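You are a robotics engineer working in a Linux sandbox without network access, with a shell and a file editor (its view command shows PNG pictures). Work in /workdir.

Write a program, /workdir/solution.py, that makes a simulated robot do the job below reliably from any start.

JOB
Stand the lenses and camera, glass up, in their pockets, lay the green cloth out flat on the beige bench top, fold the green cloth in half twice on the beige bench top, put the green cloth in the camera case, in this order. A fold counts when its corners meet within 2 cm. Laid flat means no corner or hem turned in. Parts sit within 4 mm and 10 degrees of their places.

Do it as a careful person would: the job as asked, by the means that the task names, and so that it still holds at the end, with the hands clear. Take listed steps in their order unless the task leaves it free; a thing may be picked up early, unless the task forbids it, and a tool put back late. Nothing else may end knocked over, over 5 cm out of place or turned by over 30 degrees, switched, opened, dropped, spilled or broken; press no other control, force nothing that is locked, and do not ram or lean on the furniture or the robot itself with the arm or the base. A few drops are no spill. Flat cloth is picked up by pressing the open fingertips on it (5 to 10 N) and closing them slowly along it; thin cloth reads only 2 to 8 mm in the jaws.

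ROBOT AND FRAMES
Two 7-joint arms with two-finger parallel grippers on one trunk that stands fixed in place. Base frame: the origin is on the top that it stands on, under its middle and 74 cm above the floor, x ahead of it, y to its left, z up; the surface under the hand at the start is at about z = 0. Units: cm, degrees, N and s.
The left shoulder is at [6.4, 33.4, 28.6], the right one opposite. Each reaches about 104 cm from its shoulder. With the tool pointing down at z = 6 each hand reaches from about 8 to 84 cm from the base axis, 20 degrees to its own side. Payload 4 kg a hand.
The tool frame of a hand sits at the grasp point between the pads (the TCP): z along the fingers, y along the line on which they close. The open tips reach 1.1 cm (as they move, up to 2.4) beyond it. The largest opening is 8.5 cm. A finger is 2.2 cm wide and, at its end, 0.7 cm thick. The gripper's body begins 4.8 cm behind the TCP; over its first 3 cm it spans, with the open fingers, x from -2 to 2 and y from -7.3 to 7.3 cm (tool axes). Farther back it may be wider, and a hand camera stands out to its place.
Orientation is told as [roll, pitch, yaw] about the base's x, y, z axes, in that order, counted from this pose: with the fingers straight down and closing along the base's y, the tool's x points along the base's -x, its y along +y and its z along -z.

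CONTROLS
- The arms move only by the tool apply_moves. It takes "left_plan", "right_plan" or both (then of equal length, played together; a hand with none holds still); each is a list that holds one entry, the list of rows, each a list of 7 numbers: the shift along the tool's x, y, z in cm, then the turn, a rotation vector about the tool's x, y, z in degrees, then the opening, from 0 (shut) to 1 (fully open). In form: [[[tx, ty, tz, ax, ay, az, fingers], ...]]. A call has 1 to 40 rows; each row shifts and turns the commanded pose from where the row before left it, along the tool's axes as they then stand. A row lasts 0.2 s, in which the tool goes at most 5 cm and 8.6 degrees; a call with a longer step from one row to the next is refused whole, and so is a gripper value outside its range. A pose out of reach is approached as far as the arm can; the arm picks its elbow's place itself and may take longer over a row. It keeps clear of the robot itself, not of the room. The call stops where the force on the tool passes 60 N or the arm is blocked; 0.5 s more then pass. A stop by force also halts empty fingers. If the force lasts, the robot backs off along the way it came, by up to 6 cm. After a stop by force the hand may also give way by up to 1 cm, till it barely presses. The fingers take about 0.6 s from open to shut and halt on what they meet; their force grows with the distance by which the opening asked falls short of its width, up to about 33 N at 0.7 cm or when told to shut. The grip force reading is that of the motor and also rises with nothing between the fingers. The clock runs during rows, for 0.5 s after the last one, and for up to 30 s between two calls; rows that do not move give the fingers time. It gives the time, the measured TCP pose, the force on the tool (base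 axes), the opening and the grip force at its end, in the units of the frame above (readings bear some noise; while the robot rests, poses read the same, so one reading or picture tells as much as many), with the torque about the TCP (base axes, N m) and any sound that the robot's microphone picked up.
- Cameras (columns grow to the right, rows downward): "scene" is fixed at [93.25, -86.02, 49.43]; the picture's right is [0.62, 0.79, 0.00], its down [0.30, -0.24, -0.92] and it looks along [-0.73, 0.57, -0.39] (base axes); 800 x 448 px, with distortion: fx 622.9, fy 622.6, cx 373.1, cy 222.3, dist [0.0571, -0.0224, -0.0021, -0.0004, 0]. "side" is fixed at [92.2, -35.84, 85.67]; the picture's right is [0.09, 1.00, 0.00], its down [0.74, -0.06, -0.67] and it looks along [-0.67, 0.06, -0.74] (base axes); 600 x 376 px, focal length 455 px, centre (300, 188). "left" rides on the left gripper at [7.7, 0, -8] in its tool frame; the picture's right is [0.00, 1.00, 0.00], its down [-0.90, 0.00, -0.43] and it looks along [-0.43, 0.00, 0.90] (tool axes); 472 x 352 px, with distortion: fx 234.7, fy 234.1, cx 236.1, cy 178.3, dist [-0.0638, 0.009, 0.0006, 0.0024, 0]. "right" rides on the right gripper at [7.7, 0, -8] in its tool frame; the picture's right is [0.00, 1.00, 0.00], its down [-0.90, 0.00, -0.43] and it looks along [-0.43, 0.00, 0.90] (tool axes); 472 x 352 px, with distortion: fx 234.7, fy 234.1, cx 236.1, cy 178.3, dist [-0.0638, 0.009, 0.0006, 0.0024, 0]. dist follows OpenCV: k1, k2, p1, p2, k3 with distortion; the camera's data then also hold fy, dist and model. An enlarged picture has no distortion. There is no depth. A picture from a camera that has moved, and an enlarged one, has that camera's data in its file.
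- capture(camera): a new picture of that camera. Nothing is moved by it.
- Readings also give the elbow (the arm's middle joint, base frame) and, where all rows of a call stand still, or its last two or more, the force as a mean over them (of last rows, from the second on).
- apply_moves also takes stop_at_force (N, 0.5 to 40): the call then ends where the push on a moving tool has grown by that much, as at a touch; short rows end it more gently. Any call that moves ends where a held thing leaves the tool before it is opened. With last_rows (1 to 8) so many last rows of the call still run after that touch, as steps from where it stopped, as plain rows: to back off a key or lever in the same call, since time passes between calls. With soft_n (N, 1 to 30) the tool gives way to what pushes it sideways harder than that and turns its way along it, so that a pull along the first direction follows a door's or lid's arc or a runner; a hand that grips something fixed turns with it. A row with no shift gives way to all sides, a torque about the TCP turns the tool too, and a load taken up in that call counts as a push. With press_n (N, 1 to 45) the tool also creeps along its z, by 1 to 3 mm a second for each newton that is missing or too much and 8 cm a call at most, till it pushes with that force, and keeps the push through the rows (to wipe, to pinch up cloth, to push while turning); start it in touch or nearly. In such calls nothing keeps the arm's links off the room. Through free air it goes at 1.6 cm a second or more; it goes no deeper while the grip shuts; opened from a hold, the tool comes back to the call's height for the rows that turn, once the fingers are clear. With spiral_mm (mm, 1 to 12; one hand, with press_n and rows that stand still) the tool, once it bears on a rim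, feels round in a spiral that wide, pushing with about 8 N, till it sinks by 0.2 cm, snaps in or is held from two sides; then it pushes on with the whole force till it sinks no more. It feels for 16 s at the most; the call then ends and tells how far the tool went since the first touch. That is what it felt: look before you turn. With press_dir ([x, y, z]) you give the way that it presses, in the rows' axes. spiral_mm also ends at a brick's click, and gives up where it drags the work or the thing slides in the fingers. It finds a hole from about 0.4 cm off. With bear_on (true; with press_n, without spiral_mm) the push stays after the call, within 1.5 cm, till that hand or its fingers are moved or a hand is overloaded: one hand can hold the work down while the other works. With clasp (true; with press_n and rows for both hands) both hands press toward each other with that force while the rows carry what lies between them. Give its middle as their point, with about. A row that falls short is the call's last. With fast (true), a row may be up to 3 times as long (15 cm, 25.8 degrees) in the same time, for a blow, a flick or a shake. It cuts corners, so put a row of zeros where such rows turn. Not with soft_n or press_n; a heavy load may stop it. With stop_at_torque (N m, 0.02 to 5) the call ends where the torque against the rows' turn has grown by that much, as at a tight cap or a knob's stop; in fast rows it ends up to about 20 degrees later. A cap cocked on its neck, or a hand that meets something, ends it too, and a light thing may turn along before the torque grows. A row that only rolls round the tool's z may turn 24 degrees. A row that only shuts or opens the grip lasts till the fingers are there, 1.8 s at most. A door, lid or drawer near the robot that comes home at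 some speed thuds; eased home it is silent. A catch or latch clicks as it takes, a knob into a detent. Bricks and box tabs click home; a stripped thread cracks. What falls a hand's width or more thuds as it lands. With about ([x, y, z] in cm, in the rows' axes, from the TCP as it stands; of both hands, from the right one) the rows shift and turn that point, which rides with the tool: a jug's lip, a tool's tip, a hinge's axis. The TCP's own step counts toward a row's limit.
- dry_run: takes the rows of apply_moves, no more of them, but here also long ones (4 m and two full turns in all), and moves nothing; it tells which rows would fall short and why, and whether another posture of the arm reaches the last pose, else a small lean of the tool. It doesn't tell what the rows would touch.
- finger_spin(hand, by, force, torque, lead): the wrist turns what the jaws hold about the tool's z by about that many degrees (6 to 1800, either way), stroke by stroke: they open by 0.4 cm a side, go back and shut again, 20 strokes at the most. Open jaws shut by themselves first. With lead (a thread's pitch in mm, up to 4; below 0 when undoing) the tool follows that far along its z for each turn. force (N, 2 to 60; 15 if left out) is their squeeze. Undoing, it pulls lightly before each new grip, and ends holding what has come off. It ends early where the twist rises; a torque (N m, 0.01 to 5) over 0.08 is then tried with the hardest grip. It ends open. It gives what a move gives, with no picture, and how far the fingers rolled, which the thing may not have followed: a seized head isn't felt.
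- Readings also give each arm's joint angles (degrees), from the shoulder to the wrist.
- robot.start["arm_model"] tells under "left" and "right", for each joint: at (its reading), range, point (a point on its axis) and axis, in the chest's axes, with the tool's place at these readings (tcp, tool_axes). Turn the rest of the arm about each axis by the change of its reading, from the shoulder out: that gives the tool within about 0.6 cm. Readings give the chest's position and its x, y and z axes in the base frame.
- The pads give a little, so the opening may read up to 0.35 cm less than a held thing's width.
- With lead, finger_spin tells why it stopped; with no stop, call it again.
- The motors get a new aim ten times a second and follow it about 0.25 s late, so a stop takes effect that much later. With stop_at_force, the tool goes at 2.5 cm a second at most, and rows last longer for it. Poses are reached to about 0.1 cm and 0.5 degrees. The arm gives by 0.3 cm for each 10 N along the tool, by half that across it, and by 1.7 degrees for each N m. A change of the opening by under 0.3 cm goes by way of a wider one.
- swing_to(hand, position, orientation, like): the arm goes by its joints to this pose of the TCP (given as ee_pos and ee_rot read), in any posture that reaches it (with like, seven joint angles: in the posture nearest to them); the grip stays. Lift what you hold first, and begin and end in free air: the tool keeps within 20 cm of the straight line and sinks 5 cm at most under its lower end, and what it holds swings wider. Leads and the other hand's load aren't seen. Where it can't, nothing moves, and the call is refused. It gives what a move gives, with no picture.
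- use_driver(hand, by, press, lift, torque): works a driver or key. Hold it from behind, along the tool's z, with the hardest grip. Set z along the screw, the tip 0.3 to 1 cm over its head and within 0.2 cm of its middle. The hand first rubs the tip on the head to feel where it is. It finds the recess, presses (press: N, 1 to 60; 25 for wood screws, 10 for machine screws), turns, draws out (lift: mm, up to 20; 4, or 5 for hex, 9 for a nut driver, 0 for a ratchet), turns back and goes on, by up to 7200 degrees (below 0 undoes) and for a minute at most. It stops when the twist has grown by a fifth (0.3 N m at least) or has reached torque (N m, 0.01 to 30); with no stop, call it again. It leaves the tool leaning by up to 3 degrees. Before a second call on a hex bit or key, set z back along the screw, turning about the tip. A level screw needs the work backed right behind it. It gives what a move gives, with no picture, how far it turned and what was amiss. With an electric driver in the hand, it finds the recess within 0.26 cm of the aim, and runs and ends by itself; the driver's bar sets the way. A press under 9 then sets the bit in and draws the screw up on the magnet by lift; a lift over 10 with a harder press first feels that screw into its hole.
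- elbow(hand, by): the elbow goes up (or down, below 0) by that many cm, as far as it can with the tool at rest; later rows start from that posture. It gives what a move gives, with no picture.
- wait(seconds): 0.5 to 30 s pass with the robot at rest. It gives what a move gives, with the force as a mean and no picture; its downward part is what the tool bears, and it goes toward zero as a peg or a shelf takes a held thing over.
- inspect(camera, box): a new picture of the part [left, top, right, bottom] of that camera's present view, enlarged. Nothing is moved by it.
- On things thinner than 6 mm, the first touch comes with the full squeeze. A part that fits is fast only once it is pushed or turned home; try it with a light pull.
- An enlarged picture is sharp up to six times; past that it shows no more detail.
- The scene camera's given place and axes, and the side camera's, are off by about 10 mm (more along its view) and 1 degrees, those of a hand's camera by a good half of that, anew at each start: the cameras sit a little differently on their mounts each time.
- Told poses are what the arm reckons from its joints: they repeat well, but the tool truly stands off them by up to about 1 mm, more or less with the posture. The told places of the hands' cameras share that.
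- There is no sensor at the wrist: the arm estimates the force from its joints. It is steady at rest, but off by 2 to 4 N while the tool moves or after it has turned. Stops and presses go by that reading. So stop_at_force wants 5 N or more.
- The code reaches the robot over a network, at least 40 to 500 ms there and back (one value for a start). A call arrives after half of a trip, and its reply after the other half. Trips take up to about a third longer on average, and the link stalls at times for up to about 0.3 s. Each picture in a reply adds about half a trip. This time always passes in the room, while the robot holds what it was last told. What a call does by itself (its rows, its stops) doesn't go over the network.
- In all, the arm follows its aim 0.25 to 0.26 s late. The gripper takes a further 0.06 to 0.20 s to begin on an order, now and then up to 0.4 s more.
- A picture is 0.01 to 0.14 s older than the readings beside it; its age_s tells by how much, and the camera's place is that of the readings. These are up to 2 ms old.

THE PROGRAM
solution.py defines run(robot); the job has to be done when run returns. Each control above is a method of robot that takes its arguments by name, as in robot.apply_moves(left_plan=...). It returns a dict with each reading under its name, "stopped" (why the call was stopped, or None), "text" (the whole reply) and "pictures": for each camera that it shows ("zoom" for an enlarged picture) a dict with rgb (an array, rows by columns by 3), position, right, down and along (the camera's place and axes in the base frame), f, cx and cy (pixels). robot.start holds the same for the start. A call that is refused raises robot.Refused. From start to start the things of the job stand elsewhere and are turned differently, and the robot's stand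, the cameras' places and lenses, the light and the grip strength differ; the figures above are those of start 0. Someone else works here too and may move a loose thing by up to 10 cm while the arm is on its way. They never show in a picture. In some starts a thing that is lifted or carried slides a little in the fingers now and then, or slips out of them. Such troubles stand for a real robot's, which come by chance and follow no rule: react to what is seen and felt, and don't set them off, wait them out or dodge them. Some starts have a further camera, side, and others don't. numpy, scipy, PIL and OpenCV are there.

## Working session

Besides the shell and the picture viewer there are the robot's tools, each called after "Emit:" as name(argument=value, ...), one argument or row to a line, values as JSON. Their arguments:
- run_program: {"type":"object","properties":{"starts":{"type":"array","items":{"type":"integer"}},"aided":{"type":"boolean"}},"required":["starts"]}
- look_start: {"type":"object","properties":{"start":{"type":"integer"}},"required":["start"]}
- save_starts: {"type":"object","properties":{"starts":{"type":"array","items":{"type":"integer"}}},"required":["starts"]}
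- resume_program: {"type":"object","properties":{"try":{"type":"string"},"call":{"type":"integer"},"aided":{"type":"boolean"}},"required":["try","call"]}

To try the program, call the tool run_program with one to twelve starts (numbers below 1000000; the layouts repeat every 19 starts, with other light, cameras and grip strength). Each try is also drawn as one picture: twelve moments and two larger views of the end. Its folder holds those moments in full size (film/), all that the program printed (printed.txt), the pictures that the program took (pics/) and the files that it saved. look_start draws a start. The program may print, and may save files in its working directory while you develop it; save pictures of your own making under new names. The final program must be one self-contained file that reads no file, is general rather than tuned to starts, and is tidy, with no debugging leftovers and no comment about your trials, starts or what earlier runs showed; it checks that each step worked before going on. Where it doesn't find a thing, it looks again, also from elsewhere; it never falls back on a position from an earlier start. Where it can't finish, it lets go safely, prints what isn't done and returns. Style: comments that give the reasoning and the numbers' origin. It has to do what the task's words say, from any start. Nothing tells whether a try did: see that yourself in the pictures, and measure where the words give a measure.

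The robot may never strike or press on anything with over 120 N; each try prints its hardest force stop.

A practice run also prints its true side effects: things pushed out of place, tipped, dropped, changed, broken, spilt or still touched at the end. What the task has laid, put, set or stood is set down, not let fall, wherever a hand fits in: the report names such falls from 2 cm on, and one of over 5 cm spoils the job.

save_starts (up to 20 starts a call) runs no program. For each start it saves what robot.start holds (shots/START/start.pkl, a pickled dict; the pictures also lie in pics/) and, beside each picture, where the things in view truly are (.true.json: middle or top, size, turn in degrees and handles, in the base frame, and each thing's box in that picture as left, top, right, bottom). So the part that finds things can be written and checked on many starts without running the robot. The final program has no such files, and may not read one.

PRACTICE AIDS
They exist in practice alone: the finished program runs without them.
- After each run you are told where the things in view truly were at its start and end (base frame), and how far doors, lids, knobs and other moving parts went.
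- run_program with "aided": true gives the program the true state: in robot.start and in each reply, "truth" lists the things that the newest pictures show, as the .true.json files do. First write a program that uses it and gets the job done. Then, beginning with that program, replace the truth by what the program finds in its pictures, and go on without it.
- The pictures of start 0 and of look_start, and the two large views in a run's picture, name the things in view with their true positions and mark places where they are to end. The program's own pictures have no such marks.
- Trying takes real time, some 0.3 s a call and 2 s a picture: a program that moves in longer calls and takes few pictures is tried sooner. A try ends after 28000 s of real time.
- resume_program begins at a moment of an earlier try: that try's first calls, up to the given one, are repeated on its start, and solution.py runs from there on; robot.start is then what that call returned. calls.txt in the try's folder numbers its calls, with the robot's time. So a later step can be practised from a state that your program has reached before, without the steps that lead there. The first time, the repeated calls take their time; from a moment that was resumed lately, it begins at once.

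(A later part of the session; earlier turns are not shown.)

```bash
cd /workdir; wc -l src/*.py; cat src/h_cloth.py
```

```text
   431 src/a_rig.py
   210 src/b_case.py
   259 src/c_parts.py
   127 src/d_clothsee.py
   200 src/e_scene.py
   258 src/f_stow.py
   208 src/g_pinch.py
   393 src/h_cloth.py
    25 src/i_main.py
  2111 total


# ---------------------------------------------------------------- spreading and folding the cloth

CLOTH = 35.1  # its side, measured lying flat
NEAR_LEFT, NEAR_RIGHT, FAR_RIGHT, FAR_LEFT = range(4)
UNTIDY, FLAT, HALVED, QUARTERED, PACKED = range(5)
# For each stage: the sides as they show in pictures, by how much they may be off, and how far the
# outline may stray from them. Corners that miss each other by the 2 cm allowed add 1 cm across
# the fold, and leave a notch about as deep.
LOOKS = {FLAT: (35.3, 1.0, 1.3), HALVED: ((35.6, 17.7), (1.3, 1.0), 1.3), QUARTERED: (17.9, 1.2, 1.15)}


class NotSeen(Trouble):
    """A picture shows no cloth."""


class Folding:
    """Lays the cloth flat, folds it twice and puts it in the case.

    All of it is done by one move: hang the cloth in front of the bench and draw it in over the
    edge. What hangs is pulled straight by its own weight, so nothing can turn under."""

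    HEM_BITE, R1, SWERVE, ROUNDS = 2.2, 3.5, -50, 24

    def __init__(self, scene):
        self.scene, self.rig, self.fingers = scene, scene.rig, Fingers(scene)
        # The work is done to the right of the board, where both arms reach.
        self.board_y = scene.case.board.to_base([0, Case.BOARD[0][1], 0])[1]
        self.left_y = min(self.board_y - 3.5, -17)
        self.middle = np.array([25, scene.case.origin[1] - 60, 0])  # where to look first
        self.edge_x = None
        self.stage = UNTIDY

    def run(self):
        """Looks at the cloth and does the step that is due, over and over."""
        tries = 0  # at this stage; after two, the cloth is shaken out afresh
        for _ in range(self.ROUNDS):
            try:
                self.put_down()
                self.edge_x = self.edge_x or self.find_edge()
                outline = self.survey()
                stage = self.judge(outline)
                tries, self.stage = 1 + tries * (stage == self.stage), stage
                if stage == PACKED:
                    return
                if stage > UNTIDY and tries < 3:
                    (self.halve, self.quarter, self.pack)[stage - FLAT](outline)
                elif outline.area > 0.8 * CLOTH ** 2 and tries < 2:
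                    self.open_hems(outline)
                elif self.hem_lies_open(outline, [FAR_LEFT, FAR_RIGHT]) and tries < 4:
                    self.lay_again(outline)
                else:
                    self.stage, tries = UNTIDY, 0
                    self.shake_out(outline)
            except Trouble as trouble:
                print(f"Looking again: {trouble}.")

    def find_edge(self):
        self.make_room()
        for x, y in ((50, -20), (58, -12), (44, -26)):
            spot = np.array([x, self.left_y + y, 0])
            edge_x = front_edge(self.scene.look_at("right", spot, 44), spot[1])
            if edge_x:
                return edge_x
        raise Trouble("the bench's front edge isn't to be seen")

    def make_room(self):
        self.scene.travel("left", (np.array([40, max(self.left_y, self.middle[1]) + 32, 30]), tool_axes(150)))

    def outline_in(self, view):
        rim = cloth_rim(view)
        if rim is None:
            raise NotSeen("the cloth isn't to be seen")
        return Outline(view, rim, self.scene.case.height(Outline(view, rim).middle) + 0.15)

    def see(self, hand, middle, distance):
        """The outline in a picture from above that is about square to the bench."""
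        twist = wrap(180 - easy_yaw(hand, middle)) if hand == "right" else 0
        return self.outline_in(self.scene.look_at(hand, middle, distance, twist=twist))

    def survey(self):
        """The whole outline, wherever on the bench the cloth is."""
        distance = (47, 40, 30, 30)[self.stage]
        for first in [self.middle] + [np.array([35, self.board_y + y, 0]) for y in (-20, -50, 10)]:
            self.middle = first
            with contextlib.suppress(NotSeen):
                for _ in range(3):
                    self.make_room()
                    outline = self.see("right", self.middle - (1.5, 0, 0), distance)
                    off, self.middle, distance = length(outline.middle - self.middle), outline.middle, 47
                    if not outline.cut_off and off < 6:
                        return outline
            distance = 47
        raise Trouble("the cloth isn't to be seen")

    def judge(self, outline):
        """The stage that the outline shows: the next one, still the same, or else UNTIDY."""
        corners, gaps = outline.corners()
        sides = length(corners - np.roll(corners, -1, axis=0))
        # Its top is up to 1.5 cm over the floor, so at the wall it shows 0.6 cm beyond it.
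        if within(self.scene.case.to_own(outline.points), *Case.BAY, 0.6).all():
            # The corners were clamped together all the way; a layer that fell out would change the area.
            kept = self.stage == QUARTERED and 290 < outline.area < 345 and gaps[NEAR_LEFT] < 1.2
            return PACKED if kept else UNTIDY
        may_advance = corners[:, 0].max() < self.edge_x + 0.7  # a step counts only on the bench top
        for stage, (wanted, slack, stray) in LOOKS.items():
            if (0 <= stage - self.stage <= may_advance and corners[:, 1].max() < self.board_y + 0.5
                    and np.all(abs(sides.reshape(2, 2) - wanted) < slack) and max(*gaps, outline.waviness(corners)) < stray):
                return stage
        return UNTIDY

    def hem_lies_open(self, outline, ends):
        """Whether the cloth is spread, with the hem between these two corners straight and whole."""
        corners, gaps = outline.corners()
        return (outline.area > 0.7 * CLOTH ** 2 and gaps[ends].max() < 2
                and -0.7 < length(np.subtract(*corners[ends])) - CLOTH < 1.7)

    def routes(self, tips, hang, end, swerve=0):
        """For each hand the places that its fingertips pass from tips on, each with the bearing in
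        which the cloth is to trail: straight up, so that nothing is dragged askew; out, till after
        three steps it hangs, hang cm long, in front of the bench; and in, till the left one is at end.
        The way bends by swerve degrees at its end."""
        line = at_height(tips[1] - tips[0], 0)
        skew = wrap(bearing(line) + 90)
        x, y, z = end
        aside = 0.08 * swerve  # so that the hand on the inside of the curve doesn't back up
        lifted = at_height(tips[0], min(hang + 4, 20))
        out = np.array([self.edge_x + 5, y + aside, hang + 4])
        steps = [(lifted, skew), ((lifted + out) / 2, skew / 2), (out, 0),
                 (at_height(out, min(0.45 * hang, 12)), 0), ((self.edge_x, out[1], 5), 0)]
        if swerve:
            steps += [((x - 1, out[1], 3.5), 0), ((x - 2, y + 0.8 * aside, 3.2), swerve / 3),
                      ((x - 1.6, y + 0.4 * aside, 3.0), swerve / 1.5), (end, swerve)]
        else:
            steps += [((x + 6, y, 3.5), 0), ((x + 3, y, z + 1.2), 0), (end, 0)]
        return {hand: [(left + k * length(line) * heading(trail - 90), trail) for left, trail in steps]
                for k, hand in enumerate(HANDS)}

    def draw_in(self, outline, pinches, *way):
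        """Makes these pinches, the left hand's first, and takes the cloth along the routes for that
        way. Both hands move as one piece and lean only as the cloth can bend: it keeps any shear."""
        fingers = self.fingers
        routes = self.routes([pinch.spot for pinch in pinches], *way)
        fingers.take(outline, {
            hand: pinch._replace(route=[(place, trail - route[0][1]) for place, trail in (*route[:3:2], route[-1])])
            for pinch, (hand, route) in zip(pinches, routes.items())})
        ways = {hand: [(place, turn(UP, trail - route[0][1]) @ self.rig.pose(hand)[1], trail) for place, trail in route]
                for hand, route in self.routes(list(map(fingers.tip, HANDS)), *way).items()}
        fingers.carry({hand: steps[:1] for hand, steps in ways.items()}, speed=12, rest=1)
        self.hanging()
        fingers.carry({hand: steps[1:3] for hand, steps in ways.items()}, rest=2)
        self.hanging()
        fingers.carry({hand: steps[3:] for hand, steps in ways.items()})

    def stretch_and_draw(self, yaws, hang, span, end_x):
        """Hangs what the hands hold in front of the bench, pulls it taut, to this span at most, and
        draws it in till the hands are at end_x. The tools have the first pair of yaws in the air
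        and the second on the bench."""
        fingers = self.fingers

        def follow(tips, yaws, steps, **options):
            routes = self.routes(tips, hang, np.array([end_x, self.left_y - 2, 1.8]))
            fingers.carry({hand: [(place, tool_axes(yaw + trail)) for place, trail in routes[hand][steps]]
                           for yaw, hand in zip(yaws, HANDS)}, **options)

        follow(list(map(fingers.tip, HANDS)), yaws[0], slice(3), rest=2)
        self.rig.move({"right": [easy_pose("right", fingers.tip("left") - (0, span, 0), tool_axes(yaws[0][1]))]},
                      speed=2.5, stop_at_force=10)
        print("stretched", length(fingers.tip("right") - fingers.tip("left")))
        self.hanging()
        follow([fingers.tip("left"), fingers.tip("right") + (0, 0.8, 0)], yaws[1], slice(2, None))

    def hanging(self):
        pass

    def take_first(self, hand, outline, pinches, tries=4):
        """Makes the first of these pinches that the hand can get at, a little askew if need be."""
        for wanted in pinches:
            edge = wanted.spot - wanted.at_edge * (wanted.opening - 1.4) * heading(wanted.way)
            options = [wanted._replace(spot=edge + turn(UP, off) @ (wanted.spot - edge), way=wanted.way + off)
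                       for off in (0, 20, -20, 40, -40)]
            costs = [abs(pinch.way - wanted.way) / 4 + self.fingers.plan({hand: pinch})[0] for pinch in options]
            if min(costs) < 60 and edge[0] < self.edge_x - 1:
                return self.fingers.take(outline, {hand: options[np.argmin(costs)]}, tries)
        raise Trouble("the cloth can't be got at")

    def take_corner(self, outline, tip, depth, overhang):
        """Slides the cloth, by a spot so deep inside the corner at tip, till that corner stands out so far
        over the bench's edge, and clamps it. Gives the outline as it then lay."""
        inward = outline.corner(tip).inward
        corner = outline.farthest(inward + 180, tip) - 0.4 * heading(inward)
        # Pointing inward, the right hand reaches the edge only in front of its own shoulder.
        goal = np.array([self.edge_x + overhang, np.clip(tip[1], -41, min(self.board_y - 15, -26)), 0])
        for _ in range(3):
            spot = corner + depth * heading(inward)
            self.fingers.slide(outline, spot, inward + 90, goal - (depth, 0, 0) - spot, wrap(180 - inward))
            outline = self.see("right", goal - (11, 0, 0), 34)
            corner, inward = outline.farthest(0) + (0.4, 0, 0), 180
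            beyond = outline.points[outline.points[:, 0] > self.edge_x, 1]
            if len(beyond):  # it droops, so its length is told from its width at the edge
                corner = np.array([self.edge_x + np.ptp(beyond) / 2.25, beyond.mean(), 0])
            print("beyond", corner[0] - self.edge_x, outline.points[:, 0].max() - self.edge_x)
            if abs(corner[0] - goal[0]) < 0.17 * overhang:
                self.fingers.clamp(np.array([self.edge_x, corner[1], 0]))
                return outline
        raise Trouble("the corner doesn't come to hang over the edge")

    def shake_out(self, outline):
        """Gets two neighbouring corners into the hands and lays the cloth out.

        Hung from a point of its hem, its lowest point is a corner. Hung from both, its lowest point
        is a neighbour of that corner."""
        fingers = self.fingers
        tips = sorted(outline.tips(), key=lambda tip: tip.angle / 10 - length(tip.place - outline.middle)
                      - 0.3 * tip.place[0])
        pinches = [edge_pinch(tip.place, tip.inward, 3.0) for tip in tips if tip.place[1] < self.board_y - 3]
        if outline.area > min(450, 0.8 * np.prod(outline.extents)):
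            # It lies spread or folded. A low ridge takes the top layer alone; and it is made well
            # off a corner, since hung from two opposite ones, the others hang together.
            hems = [outline.beside(tip.place, along) for along in (12, -12)
                    for tip in sorted(tips, key=lambda tip: tip.place @ heading(135))]
            pinches = [ridge_pinch(hem.place + 4 * heading(hem.inward), hem.inward + 90, 3.2) for hem in hems]
        pinches += [ridge_pinch((outline.middle + tip.place) / 2, 90, 5.0) for tip in tips]
        # Should it hang over the edge, a pinch close to it could let it slide off.
        self.take_first("right", outline, sorted(pinches, key=lambda pinch: pinch.spot[0] > self.edge_x - 7))

        self.take_tail()
        self.stretch_and_draw([(180, 150)] * 2, 31, 40, self.edge_x - 28)
        fingers.release({"right": 2.5 * heading(180)})
        # The left hand gives slack for the slide, and leans its wrist away from the right forearm.
        fingers.carry({"left": [(fingers.tip("left") + (7, 0, 2), tool_axes(180, 25, -90))]})

        self.middle = np.array([44, self.left_y - CLOTH / 2, 0])
        outline = self.see("right", self.middle + (3, -3, 0), 38)
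        apex = max(outline.tips(180), key=lambda tip: tip.place[0] - tip.angle / 20)
        print("apex", apex, length(apex.place - fingers.tip("left")))
        if apex.angle > 140 or not 18 < length(apex.place - fingers.tip("left")) < CLOTH + 1:
            raise Trouble("the lowest point wasn't the next corner")
        self.take_corner(outline, apex.place, 7.5, 2.9)
        self.stretch_and_draw([(90, 90), (45, 135)], CLOTH - 2, CLOTH - 2, self.edge_x - CLOTH)
        self.smooth_out()

    def take_tail(self):
        """Draws what the right hand holds over the bench's edge, and pinches its tail with the left."""
        fingers, y = self.fingers, self.left_y - 7
        start, axes = fingers.tip("right"), tool_axes(165)
        # It hangs up to 47 cm long, its corners up to 10 cm off the plumb line.
        out = self.edge_x + 11
        fingers.carry({"right": [((max(start[0], 34), start[1] + np.clip(y - start[1], -5, 5), 33), axes),
                                 ((48, y, 49), axes), ((out, y, 48), axes)]}, speed=20, rest=2)
        fingers.carry({"right": [((out, y, 18), axes), ((33, y, 16), axes)]}, speed=20)
        self.middle = np.array([40, y - 5, 0])
        for z in (22, 26, 29, 31):
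            fingers.carry({"right": [((24, y - 14, z), axes)]})
            outline = self.see("left", np.array([46, y - 3, 0]), 34)
            tail = max(outline.tips(180), key=lambda tip: tip.place @ heading(15) - tip.angle / 20)
            print("tail", tail)
            if length(tail.place - at_height(fingers.tip("right"), 0)) < 17:  # side by side, the hands need 15 cm
                break
            # A tail that is rolled to a point stands off the bench. The tilted finger would pass over a flat one.
            pinch = (edge_pinch(tail.place, tail.inward, 2.7) if tail.angle < 85 else
                     ridge_pinch(tail.place + 2.7 * heading(tail.inward), tail.inward, 3.2))
            if tail.place[0] < self.edge_x - 5 and attempt(lambda: self.take_first("left", outline, [pinch], 2), 1):
                return
        raise Trouble("the cloth's tail can't be got hold of")

    def smooth_out(self):
        self.fingers.release(dict.fromkeys(HANDS, 2.5 * heading(180)), smooth=True)
        self.middle = np.array([self.edge_x - 2 - CLOTH / 2, self.left_y - CLOTH / 2, 0])

    def open_hems(self, outline):
        """Turns the spread cloth once round, and lets each hem hang over the bench's edge on the way."""
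        for step in range(4):
            if step:
                outline = self.survey()
            # The corners pass the board on a circle of 25 cm.
            self.middle = np.array([36, self.left_y - 22.5, 0])
            self.fingers.turn_round(outline, self.middle, (self.edge_x + 10 - CLOTH / 2 - 36) * (step < 3))

    def lay_again(self, outline):
        """Lays the cloth out by its far hem, which the last laying left straight."""
        corners, gaps = outline.corners()
        hem = corners[FAR_RIGHT] - corners[FAR_LEFT]
        # The fingers keep off a corner or side that is turned in, or they would crease it so.
        insets = 1.8 + np.maximum(1.4 * gaps - 0.7, 0) + max(CLOTH - 0.7 - length(hem), 0)
        pinches = [edge_pinch(outline.beside(corners[k] + side * insets[k] * unit(hem)).place, bearing(hem) - 90,
                              self.HEM_BITE) for k, side in ((FAR_LEFT, 1), (FAR_RIGHT, -1))]
        self.draw_in(outline, pinches, CLOTH - self.HEM_BITE - 1,
                     (self.edge_x - 1.5 - CLOTH + self.HEM_BITE, self.left_y - insets[FAR_LEFT], 1.8))
        self.smooth_out()

    def halve(self, outline):
        """Lifts the line between the middles of the left and right hems. Both halves then hang from it,
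        corner to corner, and are laid down together.

        The cloth keeps the shear that it lies with, so the line is turned most of the way toward
        square to those hems."""
        sides = outline.corners()[0][[[NEAR_LEFT, FAR_LEFT], [NEAR_RIGHT, FAR_RIGHT]], :]
        ends = sides.mean(axis=1)
        across = unit((sides[:, 1] - sides[:, 0]).sum(axis=0))
        ends -= 0.7 * ((ends[1] - ends[0]) @ across) * np.outer((-0.5, 0.5), across)
        along = unit(ends[1] - ends[0])
        pinches = [ridge_pinch(end + ((outline.beside(end).place - end) @ along + inset) * along, bearing(along) + 90, self.R1)
                   for end, inset in zip(ends, (2.2, -2.2))]
        self.draw_in(outline, pinches, (CLOTH - self.R1) / 2, (self.edge_x - 14, self.left_y - 1.5, 1.8), self.SWERVE)
        self.middle = at_height(sum(map(self.fingers.tip, HANDS)) / 2 + 7 * heading(self.SWERVE), 0)
        self.fingers.release(dict.fromkeys(HANDS, -2.5 * heading(self.SWERVE)))

    def quarter(self, outline):
        """Takes the halved cloth by its left end, draws it in lengthwise, and brings that end back
        over onto the other."""
        rig, fingers = self.rig, self.fingers
        outline = self.take_corner(outline, outline.corners()[0][FAR_LEFT], 7.5, 3.6)
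        # The left hand pinches the end 2 cm from the first fold; there the top layer carries both.
        spine = outline.corner(outline.farthest(90))
        hem = heading(spine.inward + 45)
        pinch = edge_pinch(outline.beside(spine.place + 2.0 * hem).place, spine.inward - 45, 2.8, drop=0.2)
        y, turned = self.left_y - 4, wrap(180 - pinch.way)
        way = CLOTH - 2, (self.edge_x - CLOTH + 2, y, 5)
        fingers.take(outline, {"left": pinch._replace(route=[(np.array([self.edge_x - 2, y, 2]), turned)])})
        tips = list(map(fingers.tip, HANDS))
        inset = turn(UP, turned) @ at_height(tips[0] - spine.place, 0)
        left_axes, right_axes = turn(UP, turned) @ rig.pose("left")[1], tool_axes(45, 35, 135)

        # The hands are only 12 cm apart, so their wrists lean away from each other.
        routes = self.routes(tips, *way)
        ways = {"left": [(place, turn(UP, trail) @ left_axes, -25) for place, trail in routes["left"]],
                "right": [(place, tool_axes(90 + trail / 2, 25, 90 + trail), trail) for place, trail in routes["right"]]}
        fingers.carry({hand: steps[:3] for hand, steps in ways.items()}, rest=2)
        # Going back up and down at 45 degrees, they neither lift the lower half nor drag over it.
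        for steps, axes in zip(ways.values(), (left_axes, right_axes)):
            steps += [(steps[-1][0] + (12.5, 0, 9), *steps[-1][1:]), (steps[-1][0] + (21, 0, 3), axes, 0)]
        fingers.carry({hand: steps[3:] for hand, steps in ways.items()}, rest=1)

        left, right = map(self.corner_below, HANDS)
        skew = turn(UP, bearing(left - right) - 90)
        # Let go from this height, the ends fall outward by a little more than the fingers had of them.
        left, right = left + skew @ (inset + (1.3, 0, 0)), right + skew @ (-1.85, 1.8, 0)
        left = right + length(tips[0] - tips[1]) * unit(left - right)
        print("BELOW", left, right)
        fingers.carry({"left": [(at_height(left, 1.8), skew @ left_axes, 0)],
                       "right": [(at_height(right, 1.6), skew @ right_axes, 135)]}, speed=8, rest=1)
        self.hanging()
        fingers.release({"left": 3 * skew @ heading(0)})
        fingers.release({"right": 4 * skew @ heading(-45)}, 2.5)
        self.middle = (left + right) / 2 - (6, 0, 0)

    def corner_below(self, hand):
        """The corner of the cloth's far end on that hand's side."""
        guess = np.array([self.edge_x - 2.5, self.fingers.tip(hand)[1] + 1 + 2.5 * SIDE[hand], 0])
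        return self.outline_in(self.rig.look(hand)).farthest(45 * SIDE[hand], guess)

    def pack(self, outline):
        """Lifts the folded cloth by its four corners, which keeps them together, and lays it into the
        case along the bay's diagonal. Its lower tip trips on the rim, so it can't turn under."""
        scene, fingers = self.scene, self.fingers
        scene.measure_case("left")
        scene.park("left")
        self.take_corner(outline, outline.farthest(-25), 11, 3.6)
        bay = scene.case.to_base([*np.mean(Case.BAY, axis=0), Case.BAY_Z])
        trail = bearing(scene.case.axes[:, 0]) - 45
        # Of its 25 cm from corner to corner, 22 hang under the fingers and 9 lie between them and its middle.
        start, end = fingers.tip("right"), bay - 9 * heading(trail) + 1.4 * UP
        upright, leaning = tool_axes(trail - 90), tool_axes(trail - 90, 20, trail)
        fingers.carry({"right": [(start + (-4, 0, 11), tool_axes(90, 15, 180)), (start + (-8, 0, 26), tool_axes(90)),
                                 (at_height(end + 30 * heading(trail), 27), upright),
                                 (at_height(end + 30 * heading(trail), 24), upright)]}, rest=2)
        fingers.carry({"right": [(at_height(end + 24 * heading(trail), 22), upright),
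                                 (end + 3 * heading(trail) + 1.5 * UP, leaning, trail), (end, leaning, trail)]},
                      speed=12, rest=1)
        self.hanging()
        fingers.release({"right": -2.2 * heading(trail)}, 2.2)  # as much as the bay's corner has room for
        self.middle = at_height(bay, 0)

    def put_down(self):
        """If a step was broken off: takes an empty hand out of the way, brings what is still held over
        the work place, and lets go of it."""
        fingers, rig = self.fingers, self.rig
        tips = {hand: fingers.tip(hand) for hand in HANDS if fingers.holds(hand)}
        for hand in HANDS:
            if hand not in tips and (tips or fingers.tip(hand)[2] < 6):
                rig.move({hand: [(*easy_pose(hand, fingers.tip(hand) + (0, SIDE[hand] * aside, 6), rig.pose(hand)[1]), 4.0)
                                 for aside in (0, 10)]})
        if tips and max(tip[2] for tip in tips.values()) > 3.5:
            x, y, z = np.max(list(tips.values()), axis=0)
            aside = min(self.left_y - (4 if len(tips) == 2 else 10) - y, 0)
            rig.move({hand: [easy_pose(hand, at_height(tip + (to_x - x, aside, 0), height), rig.pose(hand)[1])
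                             for to_x, height in ((x, max(z, 8)), (32, max(z, 28)), (26, 3))]
                      for hand, tip in tips.items()}, speed=15)
            self.middle = at_height(np.mean(list(map(fingers.tip, tips)), axis=0) + (8, 0, 0), 0)
        if tips:
            fingers.release({hand: 3 * unit(at_height(fingers.tip(hand) - self.middle, 0)) for hand in tips})
```

```bash
cd /workdir; cat src/g_pinch.py; cat src/i_main.py
```

```text
# ---------------------------------------------------------------- holding the cloth

# The fingers come down opening cm apart on a line with the bearing way, and meet at spot. At an
# edge the outer one is lower by drop, to reach the bench beside the cloth. route lists the places
# that they are to be carried through, each with the turn (degrees) that they have made by then.
Pinch = collections.namedtuple("Pinch", "spot way opening at_edge drop route")
HOVER = 5.0
# What the shut fingers read: up to 0.03 cm on nothing, up to 0.13 on a fringe that would slip out,
# 0.15 to 0.33 on two to four layers, and over 0.5 if the cloth is wedged across them.
SOMETHING, FIRM, WEDGED = 0.04, 0.135, 0.45


def edge_pinch(place, inward, bite, route=(), drop=0.13):
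    """One finger holds the cloth down, bite cm inside its edge; the other sweeps the edge up to it."""
    return Pinch(place + bite * heading(inward), inward, bite + 1.4, True, drop, route)


def ridge_pinch(spot, across, opening):
    """Both fingers stand on the cloth and push up a ridge between them."""
    return Pinch(spot, across, opening, False, 0.0, ())


def clamp_pose(tip, lean, opening):
    """The right hand's pose, pointing down and toward the robot, with the end of the lower pad at tip."""
    axes = tool_axes(90, lean, 180)
    return tip - axes @ (0, -opening / 2, tip_reach(opening)), axes, opening


class Fingers:
    """Pinches the cloth, carries it and lets it go."""

    def __init__(self, scene):
        self.scene, self.rig = scene, scene.rig

    def tip(self, hand):
        p, axes = self.rig.pose(hand)
        return p + tip_reach(0) * axes[:, 2]

    def holds(self, hand, width=SOMETHING):
        rig = self.rig
        return rig.opening[hand] == 0 and rig.width(hand) > width and rig.squeeze(hand) > 1

    def poses(self, hand, pinch, relief):
        """Costs and poses for touching down, the cheapest first. The tool may only tilt about the
        line on which it closes, so that both fingers touch."""
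        way = heading(pinch.way)
        middle = pinch.spot - pinch.at_edge * pinch.opening / 2 * way
        roll = turn(heading(pinch.way - 90), np.degrees(pinch.drop / pinch.opening))
        options = []
        for flip, tilt in itertools.product((90, -90), range(-48, 49, 4)):
            axes = roll @ turn(way, tilt) @ tool_axes(pinch.way + flip)
            p = middle - axes @ (-np.clip(5 * axes[2, 0], -0.7, 0.7), 0, tip_reach(pinch.opening))
            p[2] = self.scene.case.height(middle) - axes[2, 2] * tip_reach(pinch.opening) + 1.1 * abs(axes[2, 0])
            load = max(strain(hand, p + up * UP, axes) for up in (0, HOVER))
            later = 0
            for place, turned in pinch.route if load < 1.3 else ():
                pose = easy_pose(hand, place, turn(UP, turned) @ axes, pinch.way + turned)
                later = max(later, strain(hand, *pose))
                # A last joint that has to go the long way round would wring the cloth.
                if abs(unwound(hand, *pose)[1] - unwound(hand, p, axes)[1] - turned) > 180:
                    later = 3
            points = posed(hand_skin(round(pinch.opening, 1)), (p, axes))
            blocked = relief.room(points, 0.4) < -0.3 or relief.cramped(points)
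            cost = 300 * max(load - 0.97, 0) + 150 * max(later - 0.97, 0) + 2 * load + tilt ** 2 / (20 if pinch.at_edge else 40) + 200 * blocked
            options.append((cost, (p, axes)))
        return sorted(options, key=lambda option: option[0])

    def plan(self, pinches):
        """The cost of these pinches, and poses for them that keep the two hands apart."""
        rig, relief = self.rig, self.scene.relief()
        options = []
        for hand in HANDS:
            if hand in pinches:
                pinch = pinches[hand]
                follow = pinch.at_edge * pinch.opening / 2 * heading(pinch.way)
                options.append([(cost, (p, axes), arm_balls(hand, p + follow, axes, pinch.opening))
                                for cost, (p, axes) in self.poses(hand, pinch, relief)[:36]])
            else:
                options.append([(0, rig.pose(hand), arm_balls(hand, *rig.pose(hand), rig.width(hand)))])
        cost, left, right = min(((left[0] + right[0] + 20 * max(3 - clearance(left[2], right[2]), 0), left[1], right[1])
                                 for left, right in itertools.product(*options)), key=lambda pair: pair[0])
        return cost, {"left": left, "right": right}

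    def approach(self, outline, pinches):
        """Brings each hand named over its pinch; gives the poses, set right by a close look."""
        cost, poses = self.plan(pinches)
        print("take", pinches, cost, [lean_and_yaw(poses[hand][1]) for hand in pinches])
        if cost > 70 * len(pinches):
            raise Trouble("the cloth can't be reached there")
        for hand in sorted(pinches, reverse=True):
            p, axes = poses[hand]
            self.scene.travel(hand, (p + HOVER * UP, axes), round(pinches[hand].opening, 1), other_stays=True)
            poses[hand] = p + outline.shift_in(self.rig.look(hand), pinches[hand].spot), axes
        return poses

    def take(self, outline, pinches, tries=4):
        """Pinches the cloth with each hand named. A hand that gets no firm hold tries again."""
        poses = self.approach(outline, pinches)
        for roll in (3, -3, 3, -3)[:tries]:
            self.close(pinches, self.touch_down(pinches, poses))
            pinches = {hand: pinch for hand, pinch in pinches.items() if not self.holds(hand, FIRM)}
            if not pinches:
                return
            for hand, pinch in pinches.items():
                p, axes = poses[hand]
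                pinches[hand] = pinch._replace(opening=pinch.opening + 0.7)  # a longer stretch buckles sooner
                if pinch.at_edge:  # by turns harder on the bench and on the cloth
                    poses[hand] = p + 0.35 * heading(pinch.way), turn(heading(pinch.way - 90), roll) @ axes
        self.rig.move({hand: [(*raised(self.rig.pose(hand), up), 4.0) for up in (0, 6)] for hand in pinches})
        raise Trouble("the fingers get no firm hold of the cloth")

    def touch_down(self, pinches, poses):
        """Sets the open fingertips down at these poses. Gives what each hand reads for a push of 8 N."""
        rig = self.rig
        rig.glide({hand: [(*raised(poses[hand], up), pinch.opening) for up in (0.7 + 1.8 * pinch.at_edge, 0.7)]
                   for hand, pinch in pinches.items()}, speed=10, rest=1)
        pushes = {hand: 8 + float(np.clip(rig.force(hand)[2], -2.5, 5)) for hand in pinches}  # nothing is touched yet
        for hand in pinches:
            rig.move({hand: [rig.pose(hand)]}, rest=5, press_n=pushes[hand], press_dir=(-poses[hand][1][2]).tolist())
        return pushes

    def close(self, pinches, pushes):
        """Shuts the fingers along the bench and lifts them off it; those of both hands at once, since
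        the cloth follows the first to close."""
        rig, paths = self.rig, {}
        for hand, pinch in pinches.items():
            p, axes = rig.pose(hand)
            # The tool backs off as the closing tips advance, and at an edge it follows the outer finger.
            paths[hand] = [(p + pinch.at_edge * pinch.opening / 2 * heading(pinch.way)
                            - (tip_reach(0) - tip_reach(pinch.opening)) * axes[:, 2], axes, 0.0)]
        rig.move(paths, speed=3, rest=1, press_n=float(np.mean(list(pushes.values()))),
                 press_dir=unit(-sum(rig.pose(hand)[1][2] for hand in pinches)).tolist())
        for hand in pinches:
            self.tighten(hand)
        rig.move({hand: [raised(rig.pose(hand), 1.2)] for hand in pinches}, speed=3)
        for hand in pinches:
            print("pinch", hand, self.rig.width(hand), self.rig.squeeze(hand), self.tip(hand))

    def tighten(self, hand):
        """Only a first touch under 0.6 cm comes with the full squeeze, so a weak grip is made anew."""
        rig = self.rig
        for up in (0.15, 0.25, 0.25):
            if rig.squeeze(hand) < 14 or rig.width(hand) > WEDGED and up < 0.2:
                print("regrip", rig.width(hand), rig.squeeze(hand))
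                rig.move({hand: [(*raised(rig.pose(hand), up), opening) for opening in (rig.width(hand) + 0.4, 0.0)]},
                         rest=1)

    def slide(self, outline, spot, across, shift, turned):
        """Presses the right hand's open fingertips on the cloth, and shifts and turns it on the bench."""
        rig, pinches = self.rig, {"right": ridge_pinch(spot, across, 8.0)}
        push = self.touch_down(pinches, self.approach(outline, pinches))["right"]
        p, axes = rig.pose("right")
        rig.move({"right": [(p + shift, turn(UP, turned) @ axes)]}, speed=6, rest=1, press_n=push,
                 press_dir=(-axes[2]).tolist())
        rig.move({"right": [raised(rig.pose("right"), 4)]}, speed=10)

    def turn_round(self, outline, goal, out):
        """Presses the spread cloth with both hands and gives it a quarter turn to the left, while its
        middle goes to goal; then slides it so far out toward the bench's front, and back."""
        rig, middle = self.rig, outline.middle
        steps = [(middle + min(2 * share, 1) * (goal - middle), outline.slant + (92 - outline.slant) * share)
                 for share in np.linspace(0, 1, 7)]  # it lags by 2 degrees
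        steps += [(goal + (out, 0, 0), 92)] * 5 + [(goal, 92)]
        ways = {hand: [easy_pose(hand, place + 0.4 * UP + SIDE[hand] * 13 * heading(20 + turned), tool_axes(90 + turned, lean, -90))
                       for place, turned in steps] for hand, lean in (("right", 0), ("left", 20))}
        for hand, way in ways.items():
            self.scene.travel(hand, raised(way[0], HOVER), 0.5, other_stays=True)
        pushes = self.touch_down(dict.fromkeys(ways, ridge_pinch(middle, 0, 0.5)), {hand: way[0] for hand, way in ways.items()})
        rig.move({hand: [raised(pose, rig.pose(hand)[0][2] - way[0][0][2]) for pose in way[1:]] for hand, way in ways.items()},
                 speed=10, rest=1, press_n=float(np.mean(list(pushes.values()))))
        rig.move({hand: [raised(rig.pose(hand), 7)] for hand in HANDS}, speed=10)

    def clamp(self, edge):
        """Takes the corner that hangs over this point of the bench's edge flat between the right hand's
        pads, with all its layers and without a crease. The lower fingertip goes round under it and
        comes up 0.8 cm before the bench; the tool leans as far as the wrist allows."""
        rig = self.rig
        way = [clamp_pose(edge + (out, 0, up), lean, opening) for out, up, lean, opening in (
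            (4.4, 4, 25, 8.5), (4.4, -1.5, 25, 8.5), (3.3, -3.4, 34, 8.5), (0.8, -4.5, 42, 8.5),
            (0.8, 1.1, 37, 8.5), (0.8, 1.1, 35, 5.5), (0.8, 1.1, 33, 2.5), (0.8, 1.1, 30, 0))]
        self.scene.travel("right", way[0][:2])
        rig.glide({"right": way[1:]}, speed=6, rest=1)
        self.tighten("right")
        print("clamp", "right", rig.width("right"), rig.squeeze("right"), self.tip("right"))
        if not self.holds("right"):
            raise Trouble("the corner isn't in the fingers")

    def carry(self, ways, speed=15, **options):
        """Takes each hand named through its list of steps, each the arguments of easy_pose."""
        self.rig.glide({hand: [easy_pose(hand, np.array(tip, float), *more) for tip, *more in way]
                        for hand, way in ways.items()}, speed=speed, **options)
        if not all(map(self.holds, ways)):
            raise Trouble("the cloth has slipped out")

    def release(self, onward, opening=4.0, smooth=False):
        """Opens each hand named and takes it on by its vector, which tips the held end over and outward.
        With smooth, the trailing finger goes as far again, low enough to stroke it flat."""
        rig, ways = self.rig, {}
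        for hand, shift in onward.items():
            low = posed(hand_skin(0.0), rig.pose(hand))[:, 2].min()
            steps = [(1, low - 0.3), (1.4, 0.2), (2, 0.2), (2, 8)] if smooth else [(1, low + 0.3), (1, low + 6)]
            ways[hand] = []
            for far, z in [(0, low + 0.1)] * 3 + steps:
                pose = easy_pose(hand, at_height(self.tip(hand) + far * shift, z), rig.pose(hand)[1])
                ways[hand].append((*raised(pose, z - posed(hand_skin(opening), pose)[:, 2].min()), opening))
        rig.move(ways, speed=10)


# ---------------------------------------------------------------- the job

def run(robot):
    rig = Rig(robot)
    scene = Scene(rig)
    if not attempt(scene.get_bearings):
        print("Nothing is done: the case wasn't found.")
        return
    stowing, folding = Stowing(scene), Folding(scene)
    stowing.run()
    attempt(lambda: let_go(rig))
    if all(map(scene.seated, SHAPES)):
        folding.run()
        attempt(folding.put_down)
        attempt(lambda: scene.park("left"))
        attempt(lambda: scene.check_pockets("right"))
        stowing.run()  # in case a part has been knocked since
        attempt(lambda: let_go(rig))
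    for hand in HANDS:
        attempt(lambda: scene.park(hand))
    undone = [f"standing the {name} in its pocket" for name in SHAPES if not scene.seated(name)]
    undone += ["laying the cloth flat", "the first fold", "the second fold", "putting the cloth in the case"][folding.stage:]
    print("Not done: " + "; ".join(undone) + "." if undone else "All done.")
```

```bash
cd /workdir; diff dev/src_023/h_cloth.py src/h_cloth.py; diff dev/src_023/g_pinch.py src/g_pinch.py; diff dev/src_023/d_clothsee.py src/d_clothsee.py; for f in a_rig b_case c_parts e_scene f_stow i_main; do diff dev/src_023/$f.py src/$f.py; done
```

```text
8d7
< OVERHANG = 3.1  # of a corner that is to be clamped: from 3.5 cm on it droops, and the pads would fold it
50c49,51
<                 elif self.hem_lies_open(outline, [FAR_LEFT, FAR_RIGHT]) and tries < 5:
---
>                 elif outline.area > 0.8 * CLOTH ** 2 and tries < 2:
>                     self.open_hems(outline)
>                 elif self.hem_lies_open(outline, [FAR_LEFT, FAR_RIGHT]) and tries < 4:
52,55d52
<                 elif self.hem_lies_open(outline, [NEAR_RIGHT, FAR_RIGHT]) and tries < 4:
<                     # Laying opens a hem only if it hangs lowest. The corners pass the board on a circle of 25 cm.
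<                     self.middle = np.array([36, self.left_y - 22.5, 0])
<                     self.fingers.turn_round(outline.middle, self.middle)
191,193c188,190
<     def take_corner(self, outline, tip, depth):
<         """Slides the cloth, by a spot so deep inside the corner at tip, till that corner points out over
<         the bench's edge, and clamps it. Gives the outline as it then lay."""
---
>     def take_corner(self, outline, tip, depth, overhang):
>         """Slides the cloth, by a spot so deep inside the corner at tip, till that corner stands out so far
>         over the bench's edge, and clamps it. Gives the outline as it then lay."""
195c192
<         spot = outline.farthest(inward + 180, tip) + (depth - 0.4) * heading(inward)
---
>         corner = outline.farthest(inward + 180, tip) - 0.4 * heading(inward)
197,205c194,207
<         goal = np.array([self.edge_x + OVERHANG, np.clip(tip[1], -41, min(self.board_y - 15, -26)), 0])
<         self.fingers.slide(outline, spot, inward + 90, goal - (depth, 0, 0) - spot, wrap(180 - inward))
<         outline = self.see("right", goal - (11, 0, 0), 34)
<         beyond = outline.points[outline.points[:, 0] > self.edge_x, 1]
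<         print("beyond", len(beyond) and np.ptp(beyond), outline.points[:, 0].max() - self.edge_x)
<         if not len(beyond) or not OVERHANG < np.ptp(beyond) < 3.3 * OVERHANG:  # a square corner is twice as wide as long
<             raise Trouble("the corner doesn't come to hang over the edge")
<         self.fingers.clamp(np.array([self.edge_x, beyond.mean(), 0]))
<         return outline
---
>         goal = np.array([self.edge_x + overhang, np.clip(tip[1], -41, min(self.board_y - 15, -26)), 0])
>         for _ in range(3):
>             spot = corner + depth * heading(inward)
>             self.fingers.slide(outline, spot, inward + 90, goal - (depth, 0, 0) - spot, wrap(180 - inward))
>             outline = self.see("right", goal - (11, 0, 0), 34)
>             corner, inward = outline.farthest(0) + (0.4, 0, 0), 180
>             beyond = outline.points[outline.points[:, 0] > self.edge_x, 1]
>             if len(beyond):  # it droops, so its length is told from its width at the edge
>                 corner = np.array([self.edge_x + np.ptp(beyond) / 2.25, beyond.mean(), 0])
>             print("beyond", corner[0] - self.edge_x, outline.points[:, 0].max() - self.edge_x)
>             if abs(corner[0] - goal[0]) < 0.17 * overhang:
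>                 self.fingers.clamp(np.array([self.edge_x, corner[1], 0]))
>                 return outline
>         raise Trouble("the corner doesn't come to hang over the edge")
216c218
<         if outline.area > min(450, 0.8 * np.prod(cv2.minAreaRect(outline.points[:, :2].astype(np.float32))[1])):
---
>         if outline.area > min(450, 0.8 * np.prod(outline.extents)):
238c240
<         self.take_corner(outline, apex.place, 7.5)
---
>         self.take_corner(outline, apex.place, 7.5, 2.9)
269a272,280
>     def open_hems(self, outline):
>         """Turns the spread cloth once round, and lets each hem hang over the bench's edge on the way."""
>         for step in range(4):
>             if step:
>                 outline = self.survey()
>             # The corners pass the board on a circle of 25 cm.
>             self.middle = np.array([36, self.left_y - 22.5, 0])
>             self.fingers.turn_round(outline, self.middle, (self.edge_x + 10 - CLOTH / 2 - 36) * (step < 3))
> 
303c314
<         outline = self.take_corner(outline, outline.corners()[0][FAR_LEFT], 7.5)
---
>         outline = self.take_corner(outline, outline.corners()[0][FAR_LEFT], 7.5, 3.6)
328c339
<         left, right = left + skew @ (inset + (0.8, 0, 0)), right + skew @ (-2.55, 1.35, 0)
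---
>         left, right = left + skew @ (inset + (1.3, 0, 0)), right + skew @ (-1.85, 1.8, 0)
334c345,346
<         fingers.release({"left": 3 * skew @ heading(0), "right": 4 * skew @ heading(-45)}, 2.5)
---
>         fingers.release({"left": 3 * skew @ heading(0)})
>         fingers.release({"right": 4 * skew @ heading(-45)}, 2.5)
348c360
<         self.take_corner(outline, outline.farthest(-25), 11)
---
>         self.take_corner(outline, outline.farthest(-25), 11, 3.6)
159,165c159,167
<     def turn_round(self, middle, goal):
<         """Presses the spread cloth at two spots of a diagonal and gives it a quarter turn to the left,
<         while its middle goes to goal."""
<         rig = self.rig
<         ways = {hand: [easy_pose(hand, middle + min(2 * share, 1) * (goal - middle) + 0.4 * UP
<                                  + SIDE[hand] * 14 * heading(45 + 90 * share), tool_axes(90 + 90 * share, lean, -90))
<                        for share in np.linspace(0, 1, 7)] for hand, lean in (("right", 0), ("left", 20))}
---
>     def turn_round(self, outline, goal, out):
>         """Presses the spread cloth with both hands and gives it a quarter turn to the left, while its
>         middle goes to goal; then slides it so far out toward the bench's front, and back."""
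>         rig, middle = self.rig, outline.middle
>         steps = [(middle + min(2 * share, 1) * (goal - middle), outline.slant + (92 - outline.slant) * share)
>                  for share in np.linspace(0, 1, 7)]  # it lags by 2 degrees
>         steps += [(goal + (out, 0, 0), 92)] * 5 + [(goal, 92)]
>         ways = {hand: [easy_pose(hand, place + 0.4 * UP + SIDE[hand] * 13 * heading(20 + turned), tool_axes(90 + turned, lean, -90))
>                        for place, turned in steps] for hand, lean in (("right", 0), ("left", 20))}
170c172
<                  speed=8, rest=1, press_n=float(np.mean(list(pushes.values()))))
---
>                  speed=10, rest=1, press_n=float(np.mean(list(pushes.values()))))
180c182
<             (0.8, 1.1, 37, 8.5), (0.1, 1.1, 35, 5.5), (0.1, 1.1, 33, 2.5), (0.1, 1.1, 30, 0))]
---
>             (0.8, 1.1, 37, 8.5), (0.8, 1.1, 35, 5.5), (0.8, 1.1, 33, 2.5), (0.8, 1.1, 30, 0))]
45a46,47
>         _, self.extents, slant = cv2.minAreaRect(self.points[:, :2].astype(np.float32))
>         self.slant = (slant + 68) % 90 - 68
108,109c110
<         slant = (cv2.minAreaRect(self.points[:, :2].astype(np.float32))[2] + 68) % 90 - 68
<         corners = np.array([self.corner(self.farthest(slant + diagonal)).place for diagonal in (135, 225, 315, 45)])
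---
>         corners = np.array([self.corner(self.farthest(self.slant + diagonal)).place for diagonal in (135, 225, 315, 45)])
```

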